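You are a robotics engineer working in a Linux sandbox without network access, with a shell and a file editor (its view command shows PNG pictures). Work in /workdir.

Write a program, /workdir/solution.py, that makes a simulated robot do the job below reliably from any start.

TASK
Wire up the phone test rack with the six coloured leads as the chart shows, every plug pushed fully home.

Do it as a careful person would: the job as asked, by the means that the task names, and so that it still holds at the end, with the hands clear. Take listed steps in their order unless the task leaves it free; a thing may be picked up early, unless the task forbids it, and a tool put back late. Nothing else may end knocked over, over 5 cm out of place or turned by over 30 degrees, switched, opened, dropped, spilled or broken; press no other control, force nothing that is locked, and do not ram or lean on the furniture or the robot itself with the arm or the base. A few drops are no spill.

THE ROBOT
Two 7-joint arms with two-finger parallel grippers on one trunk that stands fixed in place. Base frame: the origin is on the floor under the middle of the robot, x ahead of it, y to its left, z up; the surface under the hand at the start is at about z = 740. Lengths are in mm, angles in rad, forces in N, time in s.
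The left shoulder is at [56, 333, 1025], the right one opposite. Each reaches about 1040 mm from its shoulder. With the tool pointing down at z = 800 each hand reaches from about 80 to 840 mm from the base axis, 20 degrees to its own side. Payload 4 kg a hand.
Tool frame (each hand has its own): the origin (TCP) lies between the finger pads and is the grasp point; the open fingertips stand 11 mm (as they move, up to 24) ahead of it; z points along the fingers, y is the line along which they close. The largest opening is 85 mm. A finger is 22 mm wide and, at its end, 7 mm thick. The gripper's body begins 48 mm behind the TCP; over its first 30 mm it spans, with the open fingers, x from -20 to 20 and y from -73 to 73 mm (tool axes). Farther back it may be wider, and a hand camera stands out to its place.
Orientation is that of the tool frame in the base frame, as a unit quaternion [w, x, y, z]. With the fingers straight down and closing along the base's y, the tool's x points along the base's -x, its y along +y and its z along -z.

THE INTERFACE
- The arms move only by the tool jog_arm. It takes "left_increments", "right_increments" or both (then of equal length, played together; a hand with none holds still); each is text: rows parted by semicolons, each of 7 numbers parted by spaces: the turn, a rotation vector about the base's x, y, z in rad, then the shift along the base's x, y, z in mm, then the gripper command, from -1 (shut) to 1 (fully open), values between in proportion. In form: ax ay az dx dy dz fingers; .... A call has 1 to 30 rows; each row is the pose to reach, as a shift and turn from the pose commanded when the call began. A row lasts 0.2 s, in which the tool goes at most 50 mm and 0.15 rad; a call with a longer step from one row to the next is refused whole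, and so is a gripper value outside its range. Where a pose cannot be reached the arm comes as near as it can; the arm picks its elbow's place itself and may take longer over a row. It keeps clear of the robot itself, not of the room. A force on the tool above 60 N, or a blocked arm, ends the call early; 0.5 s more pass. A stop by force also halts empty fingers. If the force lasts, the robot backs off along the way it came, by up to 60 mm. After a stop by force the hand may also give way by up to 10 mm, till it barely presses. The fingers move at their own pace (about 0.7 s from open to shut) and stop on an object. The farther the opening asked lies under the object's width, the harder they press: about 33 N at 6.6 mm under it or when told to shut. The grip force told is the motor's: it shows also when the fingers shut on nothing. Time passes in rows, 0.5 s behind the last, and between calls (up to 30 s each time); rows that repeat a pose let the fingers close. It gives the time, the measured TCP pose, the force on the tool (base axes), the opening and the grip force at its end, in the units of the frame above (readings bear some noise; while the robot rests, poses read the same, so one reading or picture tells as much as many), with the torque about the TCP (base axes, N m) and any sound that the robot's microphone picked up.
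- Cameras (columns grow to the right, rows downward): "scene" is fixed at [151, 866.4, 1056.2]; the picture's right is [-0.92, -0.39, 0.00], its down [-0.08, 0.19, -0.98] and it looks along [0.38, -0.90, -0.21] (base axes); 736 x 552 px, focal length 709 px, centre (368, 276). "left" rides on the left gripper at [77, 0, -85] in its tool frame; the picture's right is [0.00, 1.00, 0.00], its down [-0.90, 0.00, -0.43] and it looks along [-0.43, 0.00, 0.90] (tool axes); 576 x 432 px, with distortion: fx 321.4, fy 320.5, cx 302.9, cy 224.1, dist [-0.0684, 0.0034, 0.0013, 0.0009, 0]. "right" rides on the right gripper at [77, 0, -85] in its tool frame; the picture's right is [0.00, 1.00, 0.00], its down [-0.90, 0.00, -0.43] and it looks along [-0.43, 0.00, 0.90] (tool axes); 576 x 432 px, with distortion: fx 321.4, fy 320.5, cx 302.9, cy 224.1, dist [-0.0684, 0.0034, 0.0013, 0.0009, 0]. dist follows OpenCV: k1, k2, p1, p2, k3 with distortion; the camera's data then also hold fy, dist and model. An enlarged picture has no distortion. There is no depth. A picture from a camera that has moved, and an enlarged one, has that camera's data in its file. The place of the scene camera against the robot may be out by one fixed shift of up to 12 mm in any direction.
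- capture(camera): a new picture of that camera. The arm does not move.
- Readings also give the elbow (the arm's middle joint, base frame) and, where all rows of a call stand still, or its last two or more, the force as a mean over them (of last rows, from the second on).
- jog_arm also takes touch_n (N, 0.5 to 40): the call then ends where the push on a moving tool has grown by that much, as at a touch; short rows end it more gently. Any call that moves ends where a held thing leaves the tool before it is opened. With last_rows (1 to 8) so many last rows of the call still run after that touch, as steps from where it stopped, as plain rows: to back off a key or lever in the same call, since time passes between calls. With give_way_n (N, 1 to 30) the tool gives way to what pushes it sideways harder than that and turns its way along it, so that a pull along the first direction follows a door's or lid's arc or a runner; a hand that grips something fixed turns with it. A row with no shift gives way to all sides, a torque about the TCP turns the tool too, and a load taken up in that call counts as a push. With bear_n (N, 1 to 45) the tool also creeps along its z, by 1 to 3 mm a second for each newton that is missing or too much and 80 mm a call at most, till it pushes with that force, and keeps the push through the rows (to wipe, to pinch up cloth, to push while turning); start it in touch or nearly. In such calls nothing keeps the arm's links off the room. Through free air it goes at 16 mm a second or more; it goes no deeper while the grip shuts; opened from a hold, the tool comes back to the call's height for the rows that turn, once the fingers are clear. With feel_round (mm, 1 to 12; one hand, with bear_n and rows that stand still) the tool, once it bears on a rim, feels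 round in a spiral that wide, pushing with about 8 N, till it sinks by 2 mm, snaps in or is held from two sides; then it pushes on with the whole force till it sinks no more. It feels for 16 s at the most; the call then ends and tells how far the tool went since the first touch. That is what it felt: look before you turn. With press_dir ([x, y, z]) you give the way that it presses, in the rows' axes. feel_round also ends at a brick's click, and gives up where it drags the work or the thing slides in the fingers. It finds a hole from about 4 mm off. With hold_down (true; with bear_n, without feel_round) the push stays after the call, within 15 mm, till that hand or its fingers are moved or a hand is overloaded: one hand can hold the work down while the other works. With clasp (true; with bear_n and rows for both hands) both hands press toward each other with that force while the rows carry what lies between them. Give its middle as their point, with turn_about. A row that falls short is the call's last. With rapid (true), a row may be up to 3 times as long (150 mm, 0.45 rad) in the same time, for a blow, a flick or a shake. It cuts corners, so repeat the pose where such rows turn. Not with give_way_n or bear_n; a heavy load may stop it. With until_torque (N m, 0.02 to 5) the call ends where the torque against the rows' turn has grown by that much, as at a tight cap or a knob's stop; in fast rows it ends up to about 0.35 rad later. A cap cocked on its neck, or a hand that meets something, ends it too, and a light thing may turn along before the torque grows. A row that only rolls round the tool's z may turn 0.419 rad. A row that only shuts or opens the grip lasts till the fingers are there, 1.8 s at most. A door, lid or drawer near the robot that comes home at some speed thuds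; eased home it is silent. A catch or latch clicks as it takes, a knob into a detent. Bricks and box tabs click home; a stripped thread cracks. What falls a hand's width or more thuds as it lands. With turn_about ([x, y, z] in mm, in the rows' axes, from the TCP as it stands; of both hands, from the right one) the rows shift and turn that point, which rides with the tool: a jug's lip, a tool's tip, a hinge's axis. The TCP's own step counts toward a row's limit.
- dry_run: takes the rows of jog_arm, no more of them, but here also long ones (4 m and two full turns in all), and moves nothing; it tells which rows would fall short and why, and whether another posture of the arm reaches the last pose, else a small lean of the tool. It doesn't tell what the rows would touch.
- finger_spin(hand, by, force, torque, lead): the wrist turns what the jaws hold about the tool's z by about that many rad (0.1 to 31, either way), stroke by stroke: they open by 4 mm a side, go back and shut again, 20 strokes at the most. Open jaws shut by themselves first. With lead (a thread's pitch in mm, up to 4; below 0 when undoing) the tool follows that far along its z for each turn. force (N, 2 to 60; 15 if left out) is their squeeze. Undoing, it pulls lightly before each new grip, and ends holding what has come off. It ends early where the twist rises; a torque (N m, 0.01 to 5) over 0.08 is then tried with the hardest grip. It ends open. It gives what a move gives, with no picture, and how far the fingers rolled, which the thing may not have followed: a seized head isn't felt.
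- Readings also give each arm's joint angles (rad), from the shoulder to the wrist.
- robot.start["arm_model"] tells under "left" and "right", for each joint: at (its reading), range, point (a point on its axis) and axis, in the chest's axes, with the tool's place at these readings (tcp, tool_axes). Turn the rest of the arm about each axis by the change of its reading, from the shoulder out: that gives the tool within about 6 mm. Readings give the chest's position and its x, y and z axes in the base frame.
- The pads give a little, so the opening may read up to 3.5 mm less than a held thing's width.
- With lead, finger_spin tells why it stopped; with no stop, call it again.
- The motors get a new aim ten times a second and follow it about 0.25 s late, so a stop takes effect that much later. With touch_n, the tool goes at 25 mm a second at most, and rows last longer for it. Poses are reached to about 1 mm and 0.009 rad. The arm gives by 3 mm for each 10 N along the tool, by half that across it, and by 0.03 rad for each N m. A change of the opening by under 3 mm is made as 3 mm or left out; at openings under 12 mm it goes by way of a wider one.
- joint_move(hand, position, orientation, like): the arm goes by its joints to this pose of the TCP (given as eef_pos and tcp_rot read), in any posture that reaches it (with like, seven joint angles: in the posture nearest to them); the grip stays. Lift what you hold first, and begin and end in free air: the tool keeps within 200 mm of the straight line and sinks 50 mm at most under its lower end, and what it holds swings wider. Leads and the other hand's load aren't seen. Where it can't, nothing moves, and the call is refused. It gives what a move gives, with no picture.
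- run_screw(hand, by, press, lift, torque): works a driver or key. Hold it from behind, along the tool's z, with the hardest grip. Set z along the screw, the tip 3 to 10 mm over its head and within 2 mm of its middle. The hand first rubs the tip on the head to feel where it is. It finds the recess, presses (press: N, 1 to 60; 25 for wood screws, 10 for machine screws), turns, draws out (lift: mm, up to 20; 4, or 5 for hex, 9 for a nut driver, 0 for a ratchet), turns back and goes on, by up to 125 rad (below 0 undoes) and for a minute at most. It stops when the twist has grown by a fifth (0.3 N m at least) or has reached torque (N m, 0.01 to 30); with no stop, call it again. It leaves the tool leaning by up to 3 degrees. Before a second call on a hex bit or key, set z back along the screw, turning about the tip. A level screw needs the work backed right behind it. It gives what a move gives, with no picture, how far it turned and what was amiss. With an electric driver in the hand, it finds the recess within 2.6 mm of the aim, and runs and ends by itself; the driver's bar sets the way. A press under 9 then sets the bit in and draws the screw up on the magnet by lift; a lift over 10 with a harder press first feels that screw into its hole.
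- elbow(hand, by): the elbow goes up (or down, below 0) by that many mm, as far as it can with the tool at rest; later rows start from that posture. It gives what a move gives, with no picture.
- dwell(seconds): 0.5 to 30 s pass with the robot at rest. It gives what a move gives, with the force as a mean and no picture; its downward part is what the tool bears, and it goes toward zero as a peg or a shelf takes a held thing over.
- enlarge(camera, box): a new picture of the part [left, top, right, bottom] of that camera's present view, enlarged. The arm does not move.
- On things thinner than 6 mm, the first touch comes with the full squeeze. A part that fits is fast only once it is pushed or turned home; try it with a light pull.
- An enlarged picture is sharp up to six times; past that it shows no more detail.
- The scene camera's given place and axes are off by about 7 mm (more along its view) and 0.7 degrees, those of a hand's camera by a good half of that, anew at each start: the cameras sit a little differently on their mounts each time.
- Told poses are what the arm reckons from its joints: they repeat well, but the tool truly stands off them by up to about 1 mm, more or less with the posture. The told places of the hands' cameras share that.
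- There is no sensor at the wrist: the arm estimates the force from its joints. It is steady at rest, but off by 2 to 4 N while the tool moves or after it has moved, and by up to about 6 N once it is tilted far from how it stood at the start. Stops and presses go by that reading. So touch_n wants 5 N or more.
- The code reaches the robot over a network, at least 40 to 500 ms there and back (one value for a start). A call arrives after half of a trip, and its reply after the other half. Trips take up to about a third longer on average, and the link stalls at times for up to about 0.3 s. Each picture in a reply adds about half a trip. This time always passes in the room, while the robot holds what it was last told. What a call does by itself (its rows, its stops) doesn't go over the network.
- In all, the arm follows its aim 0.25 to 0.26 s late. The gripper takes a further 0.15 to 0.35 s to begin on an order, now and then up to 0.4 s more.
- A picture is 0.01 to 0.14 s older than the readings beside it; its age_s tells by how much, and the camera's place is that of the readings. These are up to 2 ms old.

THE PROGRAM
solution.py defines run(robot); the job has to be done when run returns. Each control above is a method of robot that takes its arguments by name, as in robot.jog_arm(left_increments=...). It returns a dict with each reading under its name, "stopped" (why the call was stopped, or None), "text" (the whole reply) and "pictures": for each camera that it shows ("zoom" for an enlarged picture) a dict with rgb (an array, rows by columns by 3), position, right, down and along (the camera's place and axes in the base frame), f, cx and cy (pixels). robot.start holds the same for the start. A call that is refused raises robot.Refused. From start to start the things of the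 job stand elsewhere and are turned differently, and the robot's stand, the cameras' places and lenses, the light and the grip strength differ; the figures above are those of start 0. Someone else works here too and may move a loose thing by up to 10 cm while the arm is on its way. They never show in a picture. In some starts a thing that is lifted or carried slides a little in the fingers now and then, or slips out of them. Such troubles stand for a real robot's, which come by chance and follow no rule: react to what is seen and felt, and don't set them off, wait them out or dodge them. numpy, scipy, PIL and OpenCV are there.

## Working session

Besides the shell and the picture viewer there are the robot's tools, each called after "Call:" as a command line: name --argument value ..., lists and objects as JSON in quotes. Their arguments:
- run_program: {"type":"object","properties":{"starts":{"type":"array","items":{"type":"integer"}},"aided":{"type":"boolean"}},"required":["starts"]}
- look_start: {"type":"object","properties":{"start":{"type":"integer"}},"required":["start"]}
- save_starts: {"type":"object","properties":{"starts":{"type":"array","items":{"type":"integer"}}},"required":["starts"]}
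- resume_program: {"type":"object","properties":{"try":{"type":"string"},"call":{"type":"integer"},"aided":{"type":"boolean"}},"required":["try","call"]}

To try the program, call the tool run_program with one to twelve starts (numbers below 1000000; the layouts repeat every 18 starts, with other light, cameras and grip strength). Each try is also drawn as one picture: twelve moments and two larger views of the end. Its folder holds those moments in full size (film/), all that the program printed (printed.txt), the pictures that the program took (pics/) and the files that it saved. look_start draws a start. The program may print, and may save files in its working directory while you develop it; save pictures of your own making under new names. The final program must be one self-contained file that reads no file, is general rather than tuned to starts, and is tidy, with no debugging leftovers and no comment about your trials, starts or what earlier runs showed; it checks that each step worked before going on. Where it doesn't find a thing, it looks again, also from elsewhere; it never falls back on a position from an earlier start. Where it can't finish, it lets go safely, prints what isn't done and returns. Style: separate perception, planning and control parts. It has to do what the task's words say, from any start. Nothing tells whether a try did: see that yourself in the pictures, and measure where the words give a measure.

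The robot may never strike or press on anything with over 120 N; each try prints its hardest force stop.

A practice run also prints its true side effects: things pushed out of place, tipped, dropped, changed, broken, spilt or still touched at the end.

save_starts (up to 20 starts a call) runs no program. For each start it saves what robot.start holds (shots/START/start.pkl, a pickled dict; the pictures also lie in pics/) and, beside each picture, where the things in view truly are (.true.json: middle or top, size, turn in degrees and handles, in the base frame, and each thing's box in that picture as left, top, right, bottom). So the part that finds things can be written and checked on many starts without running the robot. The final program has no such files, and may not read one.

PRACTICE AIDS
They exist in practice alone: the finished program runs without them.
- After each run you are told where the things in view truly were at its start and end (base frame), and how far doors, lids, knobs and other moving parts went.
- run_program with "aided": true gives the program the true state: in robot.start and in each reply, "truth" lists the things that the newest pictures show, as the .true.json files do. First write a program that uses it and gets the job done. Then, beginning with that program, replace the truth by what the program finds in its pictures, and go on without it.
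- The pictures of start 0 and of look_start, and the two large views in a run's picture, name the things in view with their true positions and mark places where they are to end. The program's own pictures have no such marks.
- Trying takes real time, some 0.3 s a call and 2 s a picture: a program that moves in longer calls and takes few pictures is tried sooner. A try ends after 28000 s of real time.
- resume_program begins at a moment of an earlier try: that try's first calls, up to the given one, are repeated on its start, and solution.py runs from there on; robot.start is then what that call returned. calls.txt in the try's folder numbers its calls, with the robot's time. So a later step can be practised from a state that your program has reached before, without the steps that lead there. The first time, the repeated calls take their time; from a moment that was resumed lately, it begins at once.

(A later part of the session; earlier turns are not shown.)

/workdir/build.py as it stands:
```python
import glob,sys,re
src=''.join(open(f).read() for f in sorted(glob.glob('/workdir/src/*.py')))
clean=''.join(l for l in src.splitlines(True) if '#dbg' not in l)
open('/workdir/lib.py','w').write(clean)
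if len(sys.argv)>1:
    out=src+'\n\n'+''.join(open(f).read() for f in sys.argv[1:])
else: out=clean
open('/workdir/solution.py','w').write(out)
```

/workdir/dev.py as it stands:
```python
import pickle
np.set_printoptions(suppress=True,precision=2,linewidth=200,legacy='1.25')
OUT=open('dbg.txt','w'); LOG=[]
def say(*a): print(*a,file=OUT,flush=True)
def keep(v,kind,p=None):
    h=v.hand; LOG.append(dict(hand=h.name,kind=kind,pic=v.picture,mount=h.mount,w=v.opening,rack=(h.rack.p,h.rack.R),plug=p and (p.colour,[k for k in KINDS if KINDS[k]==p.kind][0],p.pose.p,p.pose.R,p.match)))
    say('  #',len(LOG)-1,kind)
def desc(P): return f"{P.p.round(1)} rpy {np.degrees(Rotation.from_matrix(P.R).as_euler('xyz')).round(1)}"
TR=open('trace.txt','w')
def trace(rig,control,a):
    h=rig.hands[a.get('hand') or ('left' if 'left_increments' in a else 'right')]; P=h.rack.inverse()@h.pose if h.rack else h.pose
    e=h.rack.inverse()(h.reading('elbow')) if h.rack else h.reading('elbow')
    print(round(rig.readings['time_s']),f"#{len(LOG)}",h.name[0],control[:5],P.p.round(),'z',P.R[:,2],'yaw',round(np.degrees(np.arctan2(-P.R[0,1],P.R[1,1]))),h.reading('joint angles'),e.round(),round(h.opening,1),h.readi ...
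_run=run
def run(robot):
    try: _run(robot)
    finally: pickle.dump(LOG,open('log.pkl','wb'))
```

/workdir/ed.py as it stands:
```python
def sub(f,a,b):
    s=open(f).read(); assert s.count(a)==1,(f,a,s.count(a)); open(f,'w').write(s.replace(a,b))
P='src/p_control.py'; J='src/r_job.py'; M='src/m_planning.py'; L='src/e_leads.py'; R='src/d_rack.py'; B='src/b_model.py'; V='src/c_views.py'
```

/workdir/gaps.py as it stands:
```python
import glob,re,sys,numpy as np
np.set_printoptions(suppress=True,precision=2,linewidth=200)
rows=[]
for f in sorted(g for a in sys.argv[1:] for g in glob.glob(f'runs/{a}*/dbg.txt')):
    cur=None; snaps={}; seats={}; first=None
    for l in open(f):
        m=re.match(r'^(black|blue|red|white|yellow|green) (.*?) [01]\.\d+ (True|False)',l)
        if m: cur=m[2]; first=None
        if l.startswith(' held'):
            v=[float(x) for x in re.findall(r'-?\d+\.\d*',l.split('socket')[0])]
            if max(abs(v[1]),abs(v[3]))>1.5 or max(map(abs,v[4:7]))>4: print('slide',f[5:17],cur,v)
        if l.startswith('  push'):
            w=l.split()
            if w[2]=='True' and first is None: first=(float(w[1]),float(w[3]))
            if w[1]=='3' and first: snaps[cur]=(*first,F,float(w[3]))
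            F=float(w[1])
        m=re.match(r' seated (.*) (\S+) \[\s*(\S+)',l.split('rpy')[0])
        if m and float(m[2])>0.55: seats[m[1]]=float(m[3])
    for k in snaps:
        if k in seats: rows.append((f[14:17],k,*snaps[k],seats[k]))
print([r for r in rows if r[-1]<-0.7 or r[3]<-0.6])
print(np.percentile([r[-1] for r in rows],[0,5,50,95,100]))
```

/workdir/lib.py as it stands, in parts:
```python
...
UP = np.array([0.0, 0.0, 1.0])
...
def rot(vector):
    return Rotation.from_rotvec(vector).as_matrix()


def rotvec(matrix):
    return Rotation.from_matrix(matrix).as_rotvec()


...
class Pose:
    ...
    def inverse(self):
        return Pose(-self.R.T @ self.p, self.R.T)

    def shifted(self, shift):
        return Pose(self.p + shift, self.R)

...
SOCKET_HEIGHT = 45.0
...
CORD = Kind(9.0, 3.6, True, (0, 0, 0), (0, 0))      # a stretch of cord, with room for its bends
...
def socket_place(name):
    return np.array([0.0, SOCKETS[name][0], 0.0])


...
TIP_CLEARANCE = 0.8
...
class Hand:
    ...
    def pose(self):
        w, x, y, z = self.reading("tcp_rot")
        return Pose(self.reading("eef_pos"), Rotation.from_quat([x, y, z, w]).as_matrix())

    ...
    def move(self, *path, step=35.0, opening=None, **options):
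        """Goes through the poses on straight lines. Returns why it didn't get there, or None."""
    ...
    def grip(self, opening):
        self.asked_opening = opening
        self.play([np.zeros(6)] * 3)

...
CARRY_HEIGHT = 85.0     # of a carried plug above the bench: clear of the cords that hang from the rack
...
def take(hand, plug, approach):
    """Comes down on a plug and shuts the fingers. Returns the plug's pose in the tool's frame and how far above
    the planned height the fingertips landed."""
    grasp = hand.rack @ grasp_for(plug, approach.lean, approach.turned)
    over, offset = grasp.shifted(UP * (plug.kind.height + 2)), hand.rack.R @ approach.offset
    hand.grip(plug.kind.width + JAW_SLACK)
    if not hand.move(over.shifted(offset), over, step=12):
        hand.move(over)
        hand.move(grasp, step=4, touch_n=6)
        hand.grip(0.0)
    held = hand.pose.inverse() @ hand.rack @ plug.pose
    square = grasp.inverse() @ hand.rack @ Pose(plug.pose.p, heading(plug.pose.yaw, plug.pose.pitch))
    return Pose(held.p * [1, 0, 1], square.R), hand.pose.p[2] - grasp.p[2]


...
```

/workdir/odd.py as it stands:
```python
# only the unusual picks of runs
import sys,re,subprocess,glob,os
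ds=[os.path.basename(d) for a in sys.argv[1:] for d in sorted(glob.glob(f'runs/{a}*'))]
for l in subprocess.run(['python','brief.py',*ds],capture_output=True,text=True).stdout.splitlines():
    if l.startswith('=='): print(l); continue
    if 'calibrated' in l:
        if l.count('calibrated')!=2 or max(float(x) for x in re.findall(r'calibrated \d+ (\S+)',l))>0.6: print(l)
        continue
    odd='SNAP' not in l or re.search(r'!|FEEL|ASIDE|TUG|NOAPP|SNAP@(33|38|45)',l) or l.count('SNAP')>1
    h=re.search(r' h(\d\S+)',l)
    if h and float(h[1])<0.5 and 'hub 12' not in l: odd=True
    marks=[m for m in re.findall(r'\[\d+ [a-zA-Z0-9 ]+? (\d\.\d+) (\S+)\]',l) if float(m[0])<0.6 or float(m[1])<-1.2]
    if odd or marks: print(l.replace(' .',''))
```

Call:
run_program --starts '[126,128,129,132,133,134,135,136,137,138,140,141]'

```text
start 126: the program ran to its end; ended at 639 s after 359 calls; force stops 0; side effects: none; picture: runs/022_start126/film.png
truly, at the start (base frame, mm): black lead middle [426.0, 354.0, 742.0]; black barrel plug middle [527.0, 396.0, 745.0], turned -81.0 degrees; black barrel plug middle [535.0, 345.0, 745.0], turned -81.0 degrees; blue lead middle [410.0, 207.0, 742.0]; blue slim plug middle [504.0, 259.0, 744.0], turned -75.0 degrees; blue wide plug middle [519.0, 209.0, 744.0], turned -75.0 degrees; red lead middle [368.0, 119.0, 742.0]; red slim plug middle [470.0, 154.0, 744.0], turned -86.0 degrees; red wide plug middle [475.0, 102.0, 744.0], turned -86.0 degrees; white lead middle [379.0, 4.0, 742.0]; white wide plug middle [472.0, 60.0, 744.0], turned -71.0 degrees; white slim plug middle [487.0, 10.0, 744.0], turned -75.0 degrees; yellow lead middle [388.0, -67.0, 742.0]; yellow wide plug middle [493.0, -38.0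, 744.0], turned -87.0 degrees; yellow slim plug middle [493.0, -90.0, 744.0], turned -89.0 degrees; green lead middle [362.0, -200.0, 742.0]
truly, at the end (base frame, mm): black lead middle [482.0, 304.0, 768.0]; black barrel plug middle [562.0, 432.0, 785.0], turned -89.0 degrees; black barrel plug middle [562.0, 176.0, 785.0], turned -90.0 degrees; blue lead middle [473.0, 235.0, 763.0]; blue slim plug middle [561.0, 342.0, 785.0], turned -90.0 degrees; blue wide plug middle [562.0, 130.0, 785.0], turned -90.0 degrees; red lead middle [466.0, 164.0, 763.0]; red slim plug middle [561.0, 252.0, 785.0], turned -90.0 degrees; red wide plug middle [562.0, 85.0, 785.0], turned -90.0 degrees; white lead middle [459.0, 8.0, 764.0]; white wide plug middle [562.0, 40.0, 785.0], turned -90.0 degrees; white slim plug middle [561.0, -21.0, 785.0], turned -90.0 degrees; yellow lead middle [459.0, -99.0, 764.0]; yellow wide plug middle [562.0, -67.0, 785.0], turned -90.0 degrees; yellow slim plug middle [561.0, -130.0, 785.0], turned -90.0 degrees; green lead middle [459.0, -219.0, 764.0]
All twelve plugs are home.

start 128: the program ran to its end; ended at 581 s after 394 calls; force stops 0; side effects: none; picture: runs/022_start128/film.png
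truly, at the start (base frame, mm): black lead middle [290.0, 273.0, 742.0]; black barrel plug middle [382.0, 332.0, 745.0], turned -71.0 degrees; black barrel plug middle [399.0, 282.0, 745.0], turned -71.0 degrees; blue lead middle [336.0, 200.0, 742.0]; blue slim plug middle [439.0, 229.0, 744.0], turned -89.0 degrees; blue wide plug middle [442.0, 177.0, 744.0], turned -89.0 degrees; red lead middle [325.0, 66.0, 742.0]; red slim plug middle [432.0, 75.0, 744.0], turned -99.0 degrees; red wide plug middle [425.0, 23.0, 744.0], turned -99.0 degrees; white lead middle [282.0, -47.0, 742.0]; white wide plug middle [390.0, -28.0, 744.0], turned -83.0 degrees; white slim plug middle [383.0, -67.0, 744.0], turned -87.0 degrees; yellow lead middle [300.0, -121.0, 742.0]; yellow wide plug middle [408.0, -131.0, 744.0], turned -110.0 degrees; yellow slim plug middle [390.0, -181.0, 744.0], turned -109.0 degrees; green lead middle [274.0, -207.0, 742.0]
truly, at the end (base frame, mm): black lead middle [383.0, 196.0, 769.0]; black barrel plug middle [462.0, 332.0, 785.0], turned -90.0 degrees; black barrel plug middle [462.0, 76.0, 785.0], turned -90.0 degrees; blue lead middle [378.0, 147.0, 766.0]; blue slim plug middle [461.0, 242.0, 785.0], turned -90.0 degrees; blue wide plug middle [462.0, 30.0, 785.0], turned -90.0 degrees; red lead middle [366.0, 66.0, 762.0]; red slim plug middle [460.0, 152.0, 784.0], turned -90.0 degrees; red wide plug middle [462.0, -15.0, 785.0], turned -90.0 degrees; white lead middle [359.0, -92.0, 764.0]; white wide plug middle [462.0, -60.0, 785.0], turned -90.0 degrees; white slim plug middle [461.0, -121.0, 784.0], turned -90.0 degrees; yellow lead middle [359.0, -200.0, 764.0]; yellow wide plug middle [462.0, -167.0, 785.0], turned -90.0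 degrees; yellow slim plug middle [461.0, -230.0, 785.0], turned -90.0 degrees; green lead middle [359.0, -319.0, 764.0]
All twelve plugs are home.

start 129: the program ran to its end; ended at 564 s after 391 calls; force stops 0; side effects: none; picture: runs/022_start129/film.png
truly, at the start (base frame, mm): black lead middle [319.0, 201.0, 742.0]; black barrel plug middle [426.0, 222.0, 745.0], turned -93.0 degrees; black barrel plug middle [424.0, 170.0, 745.0], turned -93.0 degrees; blue lead middle [260.0, 85.0, 743.0]; blue slim plug middle [358.0, 134.0, 744.0], turned -71.0 degrees; blue wide plug middle [365.0, 86.0, 745.0], turned -76.0 degrees; red lead middle [314.0, 34.0, 742.0]; red slim plug middle [422.0, 42.0, 744.0], turned -95.0 degrees; red wide plug middle [413.0, -8.0, 744.0], turned -100.0 degrees; white lead middle [334.0, -135.0, 742.0]; white wide plug middle [438.0, -105.0, 744.0], turned -88.0 degrees; white slim plug middle [439.0, -157.0, 744.0], turned -88.0 degrees; yellow lead middle [255.0, -215.0, 742.0]; yellow wide plug middle [356.0, -175.0, 744.0], turned -82.0 degrees; yellow slim plug middle [362.0, -227.0, 744.0], turned -82.0 degrees; green lead middle [258.0, -353.0, 742.0]
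truly, at the end (base frame, mm): black lead middle [381.0, 154.0, 768.0]; black barrel plug middle [462.0, 282.0, 785.0], turned -89.0 degrees; black barrel plug middle [462.0, 26.0, 785.0], turned -90.0 degrees; blue lead middle [373.0, 86.0, 765.0]; blue slim plug middle [461.0, 192.0, 785.0], turned -89.0 degrees; blue wide plug middle [462.0, -20.0, 785.0], turned -90.0 degrees; red lead middle [366.0, 19.0, 763.0]; red slim plug middle [461.0, 102.0, 785.0], turned -90.0 degrees; red wide plug middle [462.0, -65.0, 785.0], turned -90.0 degrees; white lead middle [359.0, -139.0, 765.0]; white wide plug middle [462.0, -110.0, 785.0], turned -90.0 degrees; white slim plug middle [461.0, -171.0, 785.0], turned -90.0 degrees; yellow lead middle [359.0, -250.0, 764.0]; yellow wide plug middle [462.0, -217.0, 785.0], turned -90.0 degrees; yellow slim plug middle [461.0, -280.0, 785.0], turned -90.0 degrees; green lead middle [359.0, -367.0, 764.0]
All twelve plugs are home.

start 132: the program ran to its end; ended at 645 s after 366 calls; force stops 0; side effects: none; picture: runs/022_start132/film.png
truly, at the start (base frame, mm): black lead middle [429.0, 329.0, 742.0]; black barrel plug middle [534.0, 355.0, 745.0], turned -90.0 degrees; black barrel plug middle [535.0, 303.0, 745.0], turned -90.0 degrees; blue lead middle [380.0, 179.0, 742.0]; blue slim plug middle [486.0, 196.0, 744.0], turned -95.0 degrees; blue wide plug middle [483.0, 144.0, 744.0], turned -95.0 degrees; red lead middle [387.0, 70.0, 742.0]; red slim plug middle [492.0, 45.0, 744.0], turned -117.0 degrees; red wide plug middle [469.0, -2.0, 744.0], turned -117.0 degrees; white lead middle [408.0, -71.0, 742.0]; white wide plug middle [517.0, -70.0, 744.0], turned -104.0 degrees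; white slim plug middle [504.0, -121.0, 744.0], turned -104.0 degrees; yellow lead middle [344.0, -184.0, 742.0]; yellow wide plug middle [443.0, -139.0, 744.0], turned -79.0 degrees; yellow slim plug middle [452.0, -191.0, 744.0], turned -79.0 degrees; green lead middle [415.0, -341.0, 742.0]
truly, at the end (base frame, mm): black lead middle [482.0, 203.0, 768.0]; black barrel plug middle [562.0, 332.0, 785.0], turned -90.0 degrees; black barrel plug middle [562.0, 76.0, 785.0], turned -91.0 degrees; blue lead middle [472.0, 136.0, 765.0]; blue slim plug middle [561.0, 242.0, 785.0], turned -90.0 degrees; blue wide plug middle [562.0, 30.0, 785.0], turned -90.0 degrees; red lead middle [466.0, 69.0, 763.0]; red slim plug middle [561.0, 152.0, 785.0], turned -90.0 degrees; red wide plug middle [562.0, -15.0, 785.0], turned -91.0 degrees; white lead middle [459.0, -92.0, 764.0]; white wide plug middle [562.0, -60.0, 785.0], turned -90.0 degrees; white slim plug middle [561.0, -121.0, 785.0], turned -90.0 degrees; yellow lead middle [459.0, -200.0, 764.0]; yellow wide plug middle [562.0, -167.0, 785.0], turned -90.0 degrees; yellow slim plug middle [561.0, -230.0, 785.0], turned -90.0 degrees; green lead middle [459.0, -317.0, 764.0]
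All twelve plugs are home.

start 133: the program ran to its end; ended at 719 s after 389 calls; force stops 0; side effects: none; picture: runs/022_start133/film.png
truly, at the start (base frame, mm): black lead middle [377.0, 315.0, 742.0]; black barrel plug middle [465.0, 378.0, 745.0], turned -68.0 degrees; black barrel plug middle [485.0, 330.0, 745.0], turned -68.0 degrees; blue lead middle [402.0, 224.0, 742.0]; blue slim plug middle [506.0, 200.0, 744.0], turned -117.0 degrees; blue wide plug middle [484.0, 153.0, 744.0], turned -117.0 degrees; red lead middle [365.0, 93.0, 742.0]; red slim plug middle [473.0, 94.0, 744.0], turned -103.0 degrees; red wide plug middle [462.0, 43.0, 744.0], turned -103.0 degrees; white lead middle [432.0, -8.0, 742.0]; white wide plug middle [529.0, 41.0, 744.0], turned -77.0 degrees; white slim plug middle [540.0, -10.0, 744.0], turned -77.0 degrees; yellow lead middle [336.0, -127.0, 742.0]; yellow wide plug middle [435.0, -81.0, 744.0], turned -79.0 degrees; yellow slim plug middle [444.0, -132.0, 744.0], turned -79.0 degrees; green lead middle [350.0, -325.0, 742.0]
truly, at the end (base frame, mm): black lead middle [482.0, 253.0, 768.0]; black barrel plug middle [562.0, 382.0, 785.0], turned -90.0 degrees; black barrel plug middle [562.0, 126.0, 785.0], turned -90.0 degrees; blue lead middle [473.0, 187.0, 763.0]; blue slim plug middle [561.0, 292.0, 785.0], turned -90.0 degrees; blue wide plug middle [562.0, 80.0, 785.0], turned -90.0 degrees; red lead middle [466.0, 119.0, 763.0]; red slim plug middle [561.0, 202.0, 785.0], turned -90.0 degrees; red wide plug middle [562.0, 35.0, 785.0], turned -90.0 degrees; white lead middle [459.0, -42.0, 765.0]; white wide plug middle [562.0, -10.0, 785.0], turned -90.0 degrees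; white slim plug middle [561.0, -71.0, 785.0], turned -90.0 degrees; yellow lead middle [463.0, -173.0, 766.0]; yellow wide plug middle [562.0, -117.0, 785.0], turned -90.0 degrees; yellow slim plug middle [561.0, -180.0, 785.0], turned -90.0 degrees; green lead middle [460.0, -257.0, 765.0]
All twelve plugs are home.

start 134: the program ran to its end; ended at 665 s after 386 calls; force stops 0; side effects: none; picture: runs/022_start134/film.png
truly, at the start (base frame, mm): black lead middle [363.0, 267.0, 742.0]; black barrel plug middle [461.0, 314.0, 745.0], turned -78.0 degrees; black barrel plug middle [472.0, 263.0, 745.0], turned -78.0 degrees; blue lead middle [311.0, 115.0, 742.0]; blue slim plug middle [412.0, 152.0, 744.0], turned -84.0 degrees; blue wide plug middle [418.0, 100.0, 744.0], turned -84.0 degrees; red lead middle [427.0, 125.0, 744.0]; red slim plug middle [531.0, 147.0, 744.0], turned -93.0 degrees; red wide plug middle [530.0, 95.0, 744.0], turned -93.0 degrees; white lead middle [403.0, -58.0, 743.0]; white wide plug middle [504.0, -20.0, 744.0], turned -75.0 degrees; white slim plug middle [509.0, -57.0, 744.0], turned -78.0 degrees; yellow lead middle [415.0, -110.0, 742.0]; yellow wide plug middle [525.0, -123.0, 744.0], turned -106.0 degrees; yellow slim plug middle [503.0, -166.0, 744.0], turned -106.0 degrees; green lead middle [402.0, -336.0, 742.0]
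truly, at the end (base frame, mm): black lead middle [483.0, 255.0, 764.0]; black barrel plug middle [562.0, 382.0, 785.0], turned -90.0 degrees; black barrel plug middle [562.0, 126.0, 785.0], turned -91.0 degrees; blue lead middle [474.0, 179.0, 764.0]; blue slim plug middle [561.0, 292.0, 785.0], turned -90.0 degrees; blue wide plug middle [562.0, 80.0, 785.0], turned -90.0 degrees; red lead middle [474.0, 146.0, 761.0]; red slim plug middle [560.0, 202.0, 784.0], turned -91.0 degrees; red wide plug middle [562.0, 36.0, 785.0], turned -92.0 degrees; white lead middle [459.0, -42.0, 764.0]; white wide plug middle [562.0, -10.0, 784.0], turned -90.0 degrees; white slim plug middle [561.0, -71.0, 785.0], turned -90.0 degrees; yellow lead middle [459.0, -150.0, 763.0]; yellow wide plug middle [562.0, -117.0, 784.0], turned -90.0 degrees; yellow slim plug middle [561.0, -180.0, 785.0], turned -90.0 degrees; green lead middle [459.0, -267.0, 764.0]
All twelve plugs are home.

start 135: the program ran to its end; ended at 595 s after 377 calls; force stops 0; side effects: none; picture: runs/022_start135/film.png
truly, at the start (base frame, mm): black lead middle [331.0, 181.0, 739.0]; black barrel plug middle [437.0, 219.0, 745.0], turned -74.0 degrees; black barrel plug middle [433.0, 179.0, 745.0], turned -77.0 degrees; blue lead middle [439.0, 90.0, 742.0]; blue slim plug middle [550.0, 103.0, 744.0], turned -92.0 degrees; blue wide plug middle [537.0, 53.0, 744.0], turned -99.0 degrees; red lead middle [464.0, -12.0, 743.0]; red slim plug middle [569.0, 15.0, 744.0], turned -82.0 degrees; red wide plug middle [568.0, -28.0, 744.0], turned -87.0 degrees; white lead middle [454.0, -66.0, 743.0]; white wide plug middle [561.0, -80.0, 744.0], turned -108.0 degrees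; white slim plug middle [543.0, -129.0, 744.0], turned -111.0 degrees; yellow lead middle [380.0, -271.0, 742.0]; yellow wide plug middle [468.0, -207.0, 744.0], turned -68.0 degrees; yellow slim plug middle [486.0, -256.0, 744.0], turned -68.0 degrees; green lead middle [466.0, -351.0, 742.0]
truly, at the end (base frame, mm): black lead middle [532.0, 152.0, 769.0]; black barrel plug middle [612.0, 282.0, 785.0], turned -90.0 degrees; black barrel plug middle [612.0, 26.0, 785.0], turned -90.0 degrees; blue lead middle [523.0, 87.0, 763.0]; blue slim plug middle [611.0, 192.0, 785.0], turned -90.0 degrees; blue wide plug middle [612.0, -20.0, 785.0], turned -90.0 degrees; red lead middle [517.0, 8.0, 764.0]; red slim plug middle [611.0, 102.0, 785.0], turned -90.0 degrees; red wide plug middle [612.0, -65.0, 785.0], turned -89.0 degrees; white lead middle [519.0, -106.0, 767.0]; white wide plug middle [612.0, -110.0, 785.0], turned -90.0 degrees; white slim plug middle [611.0, -171.0, 785.0], turned -90.0 degrees; yellow lead middle [509.0, -250.0, 764.0]; yellow wide plug middle [612.0, -217.0, 785.0], turned -90.0 degrees; yellow slim plug middle [611.0, -280.0, 785.0], turned -90.0 degrees; green lead middle [509.0, -369.0, 764.0]
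All twelve plugs are home.

start 136: the program ran to its end; ended at 742 s after 385 calls; force stops 0; side effects: none; picture: runs/022_start136/film.png
truly, at the start (base frame, mm): black lead middle [408.0, 228.0, 742.0]; black barrel plug middle [517.0, 238.0, 745.0], turned -99.0 degrees; black barrel plug middle [509.0, 187.0, 745.0], turned -99.0 degrees; blue lead middle [324.0, 52.0, 742.0]; blue slim plug middle [422.0, 96.0, 744.0], turned -79.0 degrees; blue wide plug middle [433.0, 45.0, 744.0], turned -80.0 degrees; red lead middle [429.0, 48.0, 743.0]; red slim plug middle [524.0, 101.0, 744.0], turned -75.0 degrees; red wide plug middle [538.0, 51.0, 744.0], turned -75.0 degrees; white lead middle [410.0, -81.0, 742.0]; white wide plug middle [491.0, -8.0, 744.0], turned -62.0 degrees; white slim plug middle [515.0, -55.0, 744.0], turned -62.0 degrees; yellow lead middle [312.0, -174.0, 742.0]; yellow wide plug middle [421.0, -185.0, 744.0], turned -110.0 degrees; yellow slim plug middle [402.0, -234.0, 744.0], turned -110.0 degrees; green lead middle [397.0, -351.0, 742.0]
truly, at the end (base frame, mm): black lead middle [482.0, 152.0, 768.0]; black barrel plug middle [562.0, 282.0, 785.0], turned -90.0 degrees; black barrel plug middle [562.0, 26.0, 785.0], turned -90.0 degrees; blue lead middle [473.0, 84.0, 763.0]; blue slim plug middle [561.0, 192.0, 785.0], turned -90.0 degrees; blue wide plug middle [562.0, -20.0, 785.0], turned -91.0 degrees; red lead middle [465.0, 19.0, 763.0]; red slim plug middle [561.0, 102.0, 785.0], turned -90.0 degrees; red wide plug middle [562.0, -65.0, 785.0], turned -90.0 degrees; white lead middle [459.0, -142.0, 764.0]; white wide plug middle [562.0, -110.0, 785.0], turned -90.0 degrees;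 white slim plug middle [561.0, -171.0, 784.0], turned -90.0 degrees; yellow lead middle [459.0, -250.0, 764.0]; yellow wide plug middle [562.0, -217.0, 785.0], turned -90.0 degrees; yellow slim plug middle [561.0, -280.0, 785.0], turned -90.0 degrees; green lead middle [459.0, -369.0, 764.0]
All twelve plugs are home.

start 137: the program ran to its end; ended at 732 s after 427 calls; force stops 0; side effects: none; picture: runs/022_start137/film.png
truly, at the start (base frame, mm): black lead middle [315.0, 205.0, 742.0]; black barrel plug middle [423.0, 218.0, 745.0], turned -97.0 degrees; black barrel plug middle [417.0, 167.0, 745.0], turned -97.0 degrees; blue lead middle [411.0, 156.0, 743.0]; blue slim plug middle [519.0, 151.0, 744.0], turned -107.0 degrees; blue wide plug middle [505.0, 101.0, 744.0], turned -107.0 degrees; red lead middle [439.0, 40.0, 744.0]; red slim plug middle [547.0, 60.0, 744.0], turned -93.0 degrees; red wide plug middle [541.0, 9.0, 744.0], turned -92.0 degrees; white lead middle [367.0, -9.0, 743.0]; white wide plug middle [467.0, -48.0, 744.0], turned -123.0 degrees; white slim plug middle [438.0, -91.0, 744.0], turned -126.0 degrees; yellow lead middle [357.0, -195.0, 742.0]; yellow wide plug middle [466.0, -188.0, 744.0], turned -100.0 degrees; yellow slim plug middle [455.0, -239.0, 744.0], turned -100.0 degrees; green lead middle [425.0, -372.0, 742.0]
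truly, at the end (base frame, mm): black lead middle [481.0, 204.0, 767.0]; black barrel plug middle [562.0, 332.0, 785.0], turned -89.0 degrees; black barrel plug middle [562.0, 76.0, 785.0], turned -90.0 degrees; blue lead middle [473.0, 137.0, 764.0]; blue slim plug middle [561.0, 242.0, 785.0], turned -90.0 degrees; blue wide plug middle [562.0, 30.0, 785.0], turned -90.0 degrees; red lead middle [466.0, 63.0, 763.0]; red slim plug middle [561.0, 152.0, 785.0], turned -90.0 degrees; red wide plug middle [562.0, -15.0, 785.0], turned -90.0 degrees; white lead middle [472.0, -54.0, 767.0]; white wide plug middle [562.0, -60.0, 785.0], turned -90.0 degrees; white slim plug middle [561.0, -121.0, 785.0], turned -90.0 degrees; yellow lead middle [459.0, -200.0, 764.0]; yellow wide plug middle [562.0, -167.0, 785.0], turned -90.0 degrees; yellow slim plug middle [561.0, -230.0, 785.0], turned -90.0 degrees; green lead middle [459.0, -319.0, 764.0]
All twelve plugs are home.

start 138: the program ran to its end; ended at 684 s after 370 calls; force stops 0; side effects: none; picture: runs/022_start138/film.png
truly, at the start (base frame, mm): black lead middle [384.0, 286.0, 742.0]; black barrel plug middle [491.0, 267.0, 745.0], turned -114.0 degrees; black barrel plug middle [470.0, 219.0, 745.0], turned -114.0 degrees; blue lead middle [433.0, 48.0, 742.0]; blue slim plug middle [502.0, 131.0, 744.0], turned -54.0 degrees; blue wide plug middle [534.0, 90.0, 744.0], turned -54.0 degrees; red lead middle [384.0, -57.0, 742.0]; red slim plug middle [461.0, 18.0, 744.0], turned -62.0 degrees; red wide plug middle [489.0, -26.0, 744.0], turned -59.0 degrees; white lead middle [331.0, -111.0, 743.0]; white wide plug middle [439.0, -76.0, 745.0], turned -86.0 degrees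; white slim plug middle [431.0, -127.0, 744.0], turned -83.0 degrees; yellow lead middle [419.0, -266.0, 742.0]; yellow wide plug middle [496.0, -189.0, 744.0], turned -59.0 degrees; yellow slim plug middle [522.0, -235.0, 744.0], turned -59.0 degrees; green lead middle [402.0, -380.0, 742.0]
truly, at the end (base frame, mm): black lead middle [481.0, 154.0, 768.0]; black barrel plug middle [562.0, 282.0, 785.0], turned -90.0 degrees; black barrel plug middle [562.0, 26.0, 785.0], turned -90.0 degrees; blue lead middle [473.0, 86.0, 763.0]; blue slim plug middle [561.0, 192.0, 785.0], turned -89.0 degrees; blue wide plug middle [562.0, -20.0, 785.0], turned -90.0 degrees; red lead middle [467.0, 4.0, 764.0]; red slim plug middle [561.0, 102.0, 785.0], turned -89.0 degrees; red wide plug middle [562.0, -65.0, 785.0], turned -90.0 degrees; white lead middle [468.0, -108.0, 765.0]; white wide plug middle [562.0, -110.0, 785.0], turned -90.0 degrees; white slim plug middle [561.0, -171.0, 785.0], turned -90.0 degrees; yellow lead middle [459.0, -250.0, 764.0]; yellow wide plug middle [562.0, -217.0, 785.0], turned -90.0 degrees; yellow slim plug middle [561.0, -280.0, 785.0], turned -90.0 degrees; green lead middle [459.0, -370.0, 764.0]
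All twelve plugs are home.

start 140: the program ran to its end; ended at 571 s after 362 calls; force stops 0; side effects: none; picture: runs/022_start140/film.png
truly, at the start (base frame, mm): black lead middle [474.0, 300.0, 742.0]; black barrel plug middle [583.0, 307.0, 745.0], turned -100.0 degrees; black barrel plug middle [574.0, 256.0, 745.0], turned -100.0 degrees; blue lead middle [533.0, 138.0, 742.0]; blue slim plug middle [637.0, 165.0, 744.0], turned -90.0 degrees; blue wide plug middle [639.0, 113.0, 744.0], turned -90.0 degrees; red lead middle [472.0, 38.0, 742.0]; red slim plug middle [576.0, 64.0, 744.0], turned -90.0 degrees; red wide plug middle [578.0, 12.0, 744.0], turned -90.0 degrees; white lead middle [475.0, -82.0, 742.0]; white wide plug middle [581.0, -56.0, 744.0], turned -89.0 degrees; white slim plug middle [580.0, -108.0, 744.0], turned -89.0 degrees; yellow lead middle [492.0, -180.0, 742.0]; yellow wide plug middle [597.0, -155.0, 744.0], turned -90.0 degrees; yellow slim plug middle [596.0, -207.0, 744.0], turned -90.0 degrees; green lead middle [395.0, -257.0, 741.0]
truly, at the end (base frame, mm): black lead middle [582.0, 204.0, 769.0]; black barrel plug middle [662.0, 332.0, 785.0], turned -90.0 degrees; black barrel plug middle [662.0, 76.0, 785.0], turned -90.0 degrees; blue lead middle [573.0, 135.0, 765.0]; blue slim plug middle [661.0, 242.0, 785.0], turned -89.0 degrees; blue wide plug middle [662.0, 30.0, 785.0], turned -90.0 degrees; red lead middle [566.0, 68.0, 763.0]; red slim plug middle [661.0, 152.0, 785.0], turned -90.0 degrees; red wide plug middle [662.0, -15.0, 785.0], turned -90.0 degrees; white lead middle [559.0, -92.0, 765.0]; white wide plug middle [662.0, -60.0, 785.0], turned -90.0 degrees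; white slim plug middle [661.0, -121.0, 785.0], turned -90.0 degrees; yellow lead middle [559.0, -200.0, 764.0]; yellow wide plug middle [662.0, -167.0, 785.0], turned -90.0 degrees; yellow slim plug middle [661.0, -230.0, 785.0], turned -90.0 degrees; green lead middle [559.0, -319.0, 764.0]
All twelve plugs are home.

start 141: the program ran to its end; ended at 627 s after 365 calls; force stops 0; side effects: none; picture: runs/022_start141/film.png
truly, at the start (base frame, mm): black lead middle [430.0, 238.0, 742.0]; black barrel plug middle [539.0, 242.0, 745.0], turned -102.0 degrees; black barrel plug middle [528.0, 191.0, 745.0], turned -102.0 degrees; blue lead middle [339.0, 7.0, 742.0]; blue slim plug middle [443.0, 35.0, 744.0], turned -89.0 degrees; blue wide plug middle [445.0, -17.0, 744.0], turned -89.0 degrees; red lead middle [450.0, -4.0, 743.0]; red slim plug middle [525.0, 71.0, 744.0], turned -105.0 degrees; red wide plug middle [512.0, 21.0, 744.0], turned -105.0 degrees; white lead middle [387.0, -121.0, 742.0]; white wide plug middle [495.0, -105.0, 744.0], turned -95.0 degrees; white slim plug middle [489.0, -157.0, 744.0], turned -95.0 degrees; yellow lead middle [416.0, -227.0, 743.0]; yellow wide plug middle [530.0, -208.0, 744.0], turned -92.0 degrees; yellow slim plug middle [510.0, -260.0, 744.0], turned -85.0 degrees; green lead middle [336.0, -276.0, 742.0]
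truly, at the end (base frame, mm): black lead middle [483.0, 154.0, 763.0]; black barrel plug middle [562.0, 282.0, 785.0], turned -89.0 degrees; black barrel plug middle [562.0, 26.0, 785.0], turned -90.0 degrees; blue lead middle [473.0, 85.0, 763.0]; blue slim plug middle [561.0, 192.0, 785.0], turned -90.0 degrees; blue wide plug middle [562.0, -20.0, 785.0], turned -90.0 degrees; red lead middle [481.0, -11.0, 764.0]; red slim plug middle [561.0, 102.0, 785.0], turned -90.0 degrees; red wide plug middle [562.0, -65.0, 785.0], turned -90.0 degrees; white lead middle [459.0, -142.0, 764.0]; white wide plug middle [562.0, -110.0, 785.0], turned -90.0 degrees; white slim plug middle [561.0, -171.0, 785.0], turned -90.0 degrees; yellow lead middle [464.0, -273.0, 766.0]; yellow wide plug middle [562.0, -217.0, 785.0], turned -90.0 degrees; yellow slim plug middle [561.0, -280.0, 785.0], turned -90.0 degrees; green lead middle [460.0, -357.0, 765.0]
All twelve plugs are home.
```

```bash
cd /workdir && python odd.py 022; python gaps.py 022; mkdir -p keep && cp -r src keep/src_022
```

```text
== 022_start126
== 022_start128
green speaker 0.89 [-119.7 -285.2 -40.5] [ -0. -0.1 -36.5] 82.4 r | lean0.0 INDIRECT n5:1.0 t8.8/-0.09 ASIDE [ -80. -277.2 -40.5] rpy [0. 0. 0.] s6
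blue hub 1 1.0 [-19.9 189.8 -40.4] [-0. -0.6 0.9] 431.1 l | lean0.0 INDIRECT n35:1.0 t16.0/0.3 ASIDE [-59. 218. -40.4] rpy [0. 0. 0.] s36
== 022_start129
green speaker 0.94 [ -94.9 -295.3 -40.5] [ 0. -0.2 9.7] 83.7 r | lean0.0 INDIRECT n5:1.0 t8.7/0.18 ASIDE [ -80. -304.1 -40.5] rpy [0. 0. 0.] s6
== 022_start132
== 022_start133
== 022_start134
blue hub 1 0.86 [-143.7 64.4 -40.3] [-0. -0.2 5.9] 524.5 l | off[20, 8] n36:0.91 t16.0/2.55 ASIDE [-115. 70.1 -40.4] rpy [0. 0. 0.] s37
== 022_start135
black hub 12 V 1.0 [-179.5 244.4 -39.6] [ 0. 0. 13.4] 474.9 l | n37:0.97 t10.8/0.22 h0.37 e4.8 SNAP@17(0.8) s39 [40 supply 0.13 -1.1] [43 hub 12 V 0.62 0.2] s52 s53
== 022_start136
black supply 1.0 [-54.7 286.3 -39.7] [ 0.3 0.4 53.1] 640.9 l |NOAPPROACH * TUG [-77. 257. -43.] 0.15 False [-8. 8. 0.] t6.1/-0.33 ASIDE [-66. 290.7 -39.5] rpy [0. 0. 0.] s38
== 022_start137
red hub 2 0.92 [-12.2 29.3 -40.5] [-1.2 0.1 34. ] 344.9 r |NOAPPROACH * TUG [-42. 9. -43.] 0.15 False [0. 0. 0.] t0.0/1.71 s25
red hub 2 0.91 [ -9.2 28.8 -40.5] [-1. 0.1 32.7] 492.4 r |NOAPPROACH * TUG [-40. 9. -43.] 0.15 False [-4. 0. 0.] t0.0/1.71 s35
red hub 2 0.93 [ -9.6 32.6 -40.5] [-1.4 0. 34.4] 513.8 r |NOAPPROACH * TUG [-40. 12. -43.] 0.15 False [-4. 0. 0.] t0.0/2.21 s36
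red hub 2 0.92 [ -9.2 31.5 -40.5] [-0.9 0.1 30.7] 587.9 r |NOAPPROACH * TUG [-41. 13. -43.] 0.15 False [-4. -4. 0.] t6.1/-0.49 ASIDE [-59. 25.3 -40.4] rpy [0. 0. 0.] s40
== 022_start138
== 022_start140
black hub 12 V 1.0 [-84.7 258.5 -39.6] [ -0.4 -0.2 -27.6] 509.3 l | n38:1.0 t10.8/-0.83 h0.35 e5.0 SNAP@17(0.7) [43 hub 12 V 0.57 -0.2]
== 022_start141
[('126', 'hub 3', 21.0, -0.3, 25.0, -0.3, -0.9), ('128', 'red phone', 12.0, -1.2, 25.0, -1.0, -0.2), ('128', 'hub 12 V', 17.0, -0.8, 21.0, 0.5, -0.0), ('128', 'hub 1', 17.0, -1.6, 25.0, -0.1, -0.3), ('132', 'meter in', 17.0, -1.3, 21.0, 0.4, -0.2), ('132', 'blue phone', 17.0, -1.6, 25.0, -0.2, -0.4), ('132', 'red phone', 12.0, -0.9, 25.0, -0.3, -0.0), ('133', 'blue phone', 12.0, -0.9, 25.0, -0.9, 0.0), ('133', 'meter in', 12.0, -1.7, 25.0, 0.1, -0.0), ('133', 'hub 3', 17.0, -0.7, 25.0, -0.6, 0.2), ('133', 'hub 2', 17.0, -1.8, 25.0, -0.6, 0.2), ('133', 'hub 1', 25.0, -0.7, 25.0, -0.7, 0.2), ('133', 'supply', 17.0, -1.3, 25.0, 0.3, 0.6), ('134', 'meter in', 12.0, -0.9, 21.0, 0.2, 0.2), ('134', 'blue phone', 17.0, -0.7, 21.0, 0.7, 0.2), ('134', 'hub 1', 21.0, -0.7, 25.0, -0.7, -0.2), ('136', 'meter out', 21.0, -0.7, 25.0, -0.1, -0.2), ('136', 'meter in', 17.0, -1.0, 25.0, -0.8, -0.5), ('136', 'red phone', 12.0, -1.5, 25.0, -0.0, 0.6), ('138', 'meter in', 17.0, -1.5, 21.0, 0.4, 0.3), ('138', 'hub 12 V', 21.0, -1.5, 25.0, -0.1, 0.9)]
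[-0.9  -0.48  0.1   0.8   1.1 ]
```

View /workdir/runs/022_start137/film.png

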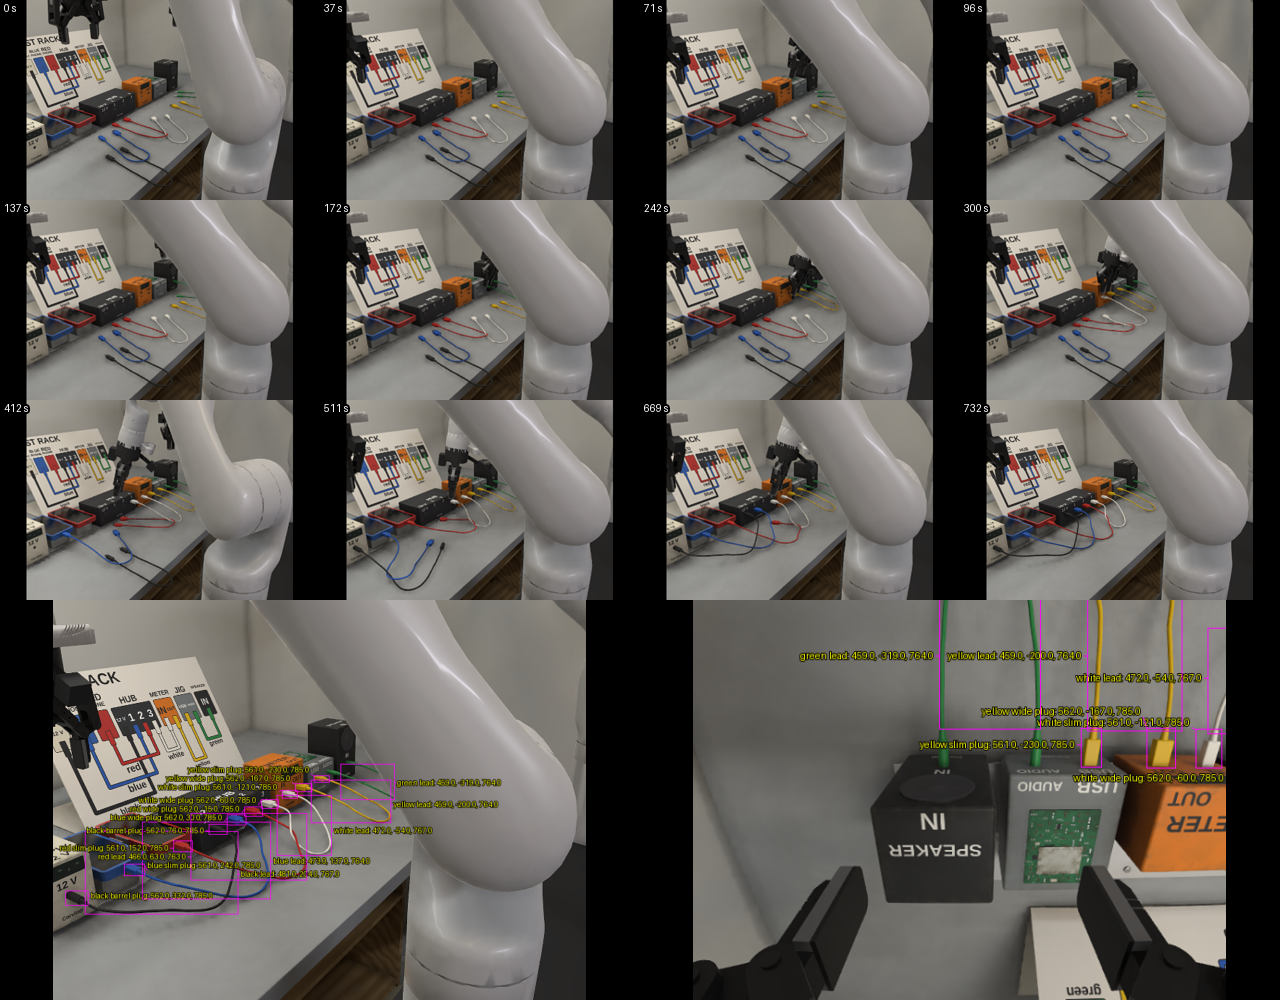

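```bash
cd /workdir && grep -E " #25 " runs/022_start137/trace.txt | cut -c1-200 | head -8; python - <<'E'
from ed import *
sub(P,'''        hand.move(grasp, step=4, touch_n=6)
        hand.grip(0.0)
''','''        hand.move(grasp, step=4, touch_n=6)
        if plug.kind == CORD and hand.pose.p[2] - grasp.p[2] < 3:      # a cord is caught only right on the bench
            hand.move(grasp.shifted(-TIP_CLEARANCE * UP))
        hand.grip(0.0)
''')
E
cat > ex2.py <<'E'
# practice only: let plugs go on purpose at random points of the carry
_present=present
RNG=np.random.default_rng(5); DROPPED=set()
def present(hand,held,name):
    global RNG
    if not DROPPED: RNG=np.random.default_rng(int(abs(hand.mount[0])*1e4)); DROPPED.add(0)
    if name not in DROPPED and RNG.random()<0.55:
        DROPPED.add(name)
        before = hand.rack @ Pose(socket_place(name) + [-36, 0, 0], np.eye(3)) @ held.inverse()
        above = before.shifted(UP * (CARRY_HEIGHT - SOCKET_HEIGHT)); s=RNG.choice([0,0.3,0.6,1.0]); a=hand.pose
        hand.move(Pose(a.p+s*(above.p-a.p),rot(s*rotvec(above.R@a.R.T))@a.R),step=20)
        say(' * DROP',s)
        hand.grip(30.0); hand.grip(0.0)
        return None
    DROPPED.add(name)
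    return _present(hand,held,name)
E
python build.py dev.py ex2.py
```

```text
349 #25 r jog_a [-47.   6.  88.] z [ 0.13  0.09 -0.99] yaw 34 [ 0.15  0.83 -0.83  1.48 -2.41 -0.99 -0.56] [-210. -278.  528.] 45.4 [ 0. -2.  1.] 
350 #25 r jog_a [-47.   6.  43.] z [ 0.12  0.08 -0.99] yaw 34 [ 0.18  0.89 -0.78  1.51 -2.35 -0.91 -0.6 ] [-193. -265.  509.] 45.4 [-1. -3. -1.] 
352 #25 r jog_a [-47.   6.  43.] z [ 0.12  0.08 -0.99] yaw 34 [ 0.18  0.89 -0.78  1.51 -2.35 -0.91 -0.6 ] [-193. -266.  509.] 14.0 [-1. -3. -1.] 
354 #25 r jog_a [-47.   5. -13.] z [ 0.12  0.09 -0.99] yaw 34 [ 0.2   0.96 -0.71  1.56 -2.28 -0.78 -0.66] [-176. -255.  483.] 14.0 [-2.  0.  0.] 
355 #25 r jog_a [-47.   6. -13.] z [ 0.12  0.09 -0.99] yaw 34 [ 0.2   0.96 -0.72  1.56 -2.28 -0.78 -0.66] [-176. -255.  483.] 14.0 [-2.  0.  0.] 
356 #25 r jog_a [-47.   7. -19.] z [ 0.13  0.08 -0.99] yaw 34 [ 0.22  0.97 -0.7   1.56 -2.26 -0.78 -0.68] [-174. -249.  480.] 14.0 [-0. -2. -1.] 
358 #25 r jog_a [-47.   7. -17.] z [ 0.13  0.08 -0.99] yaw 34 [ 0.22  0.97 -0.7   1.55 -2.27 -0.79 -0.67] [-176. -250.  480.] 0.0 [-1. -0.  4.] 
360 #25 r jog_a [-47.   7. -17.] z [ 0.13  0.08 -0.99] yaw 34 [ 0.22  0.97 -0.7   1.55 -2.27 -0.79 -0.67] [-175. -249.  480.] 14.0 [-3.  0.  2.] 
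```

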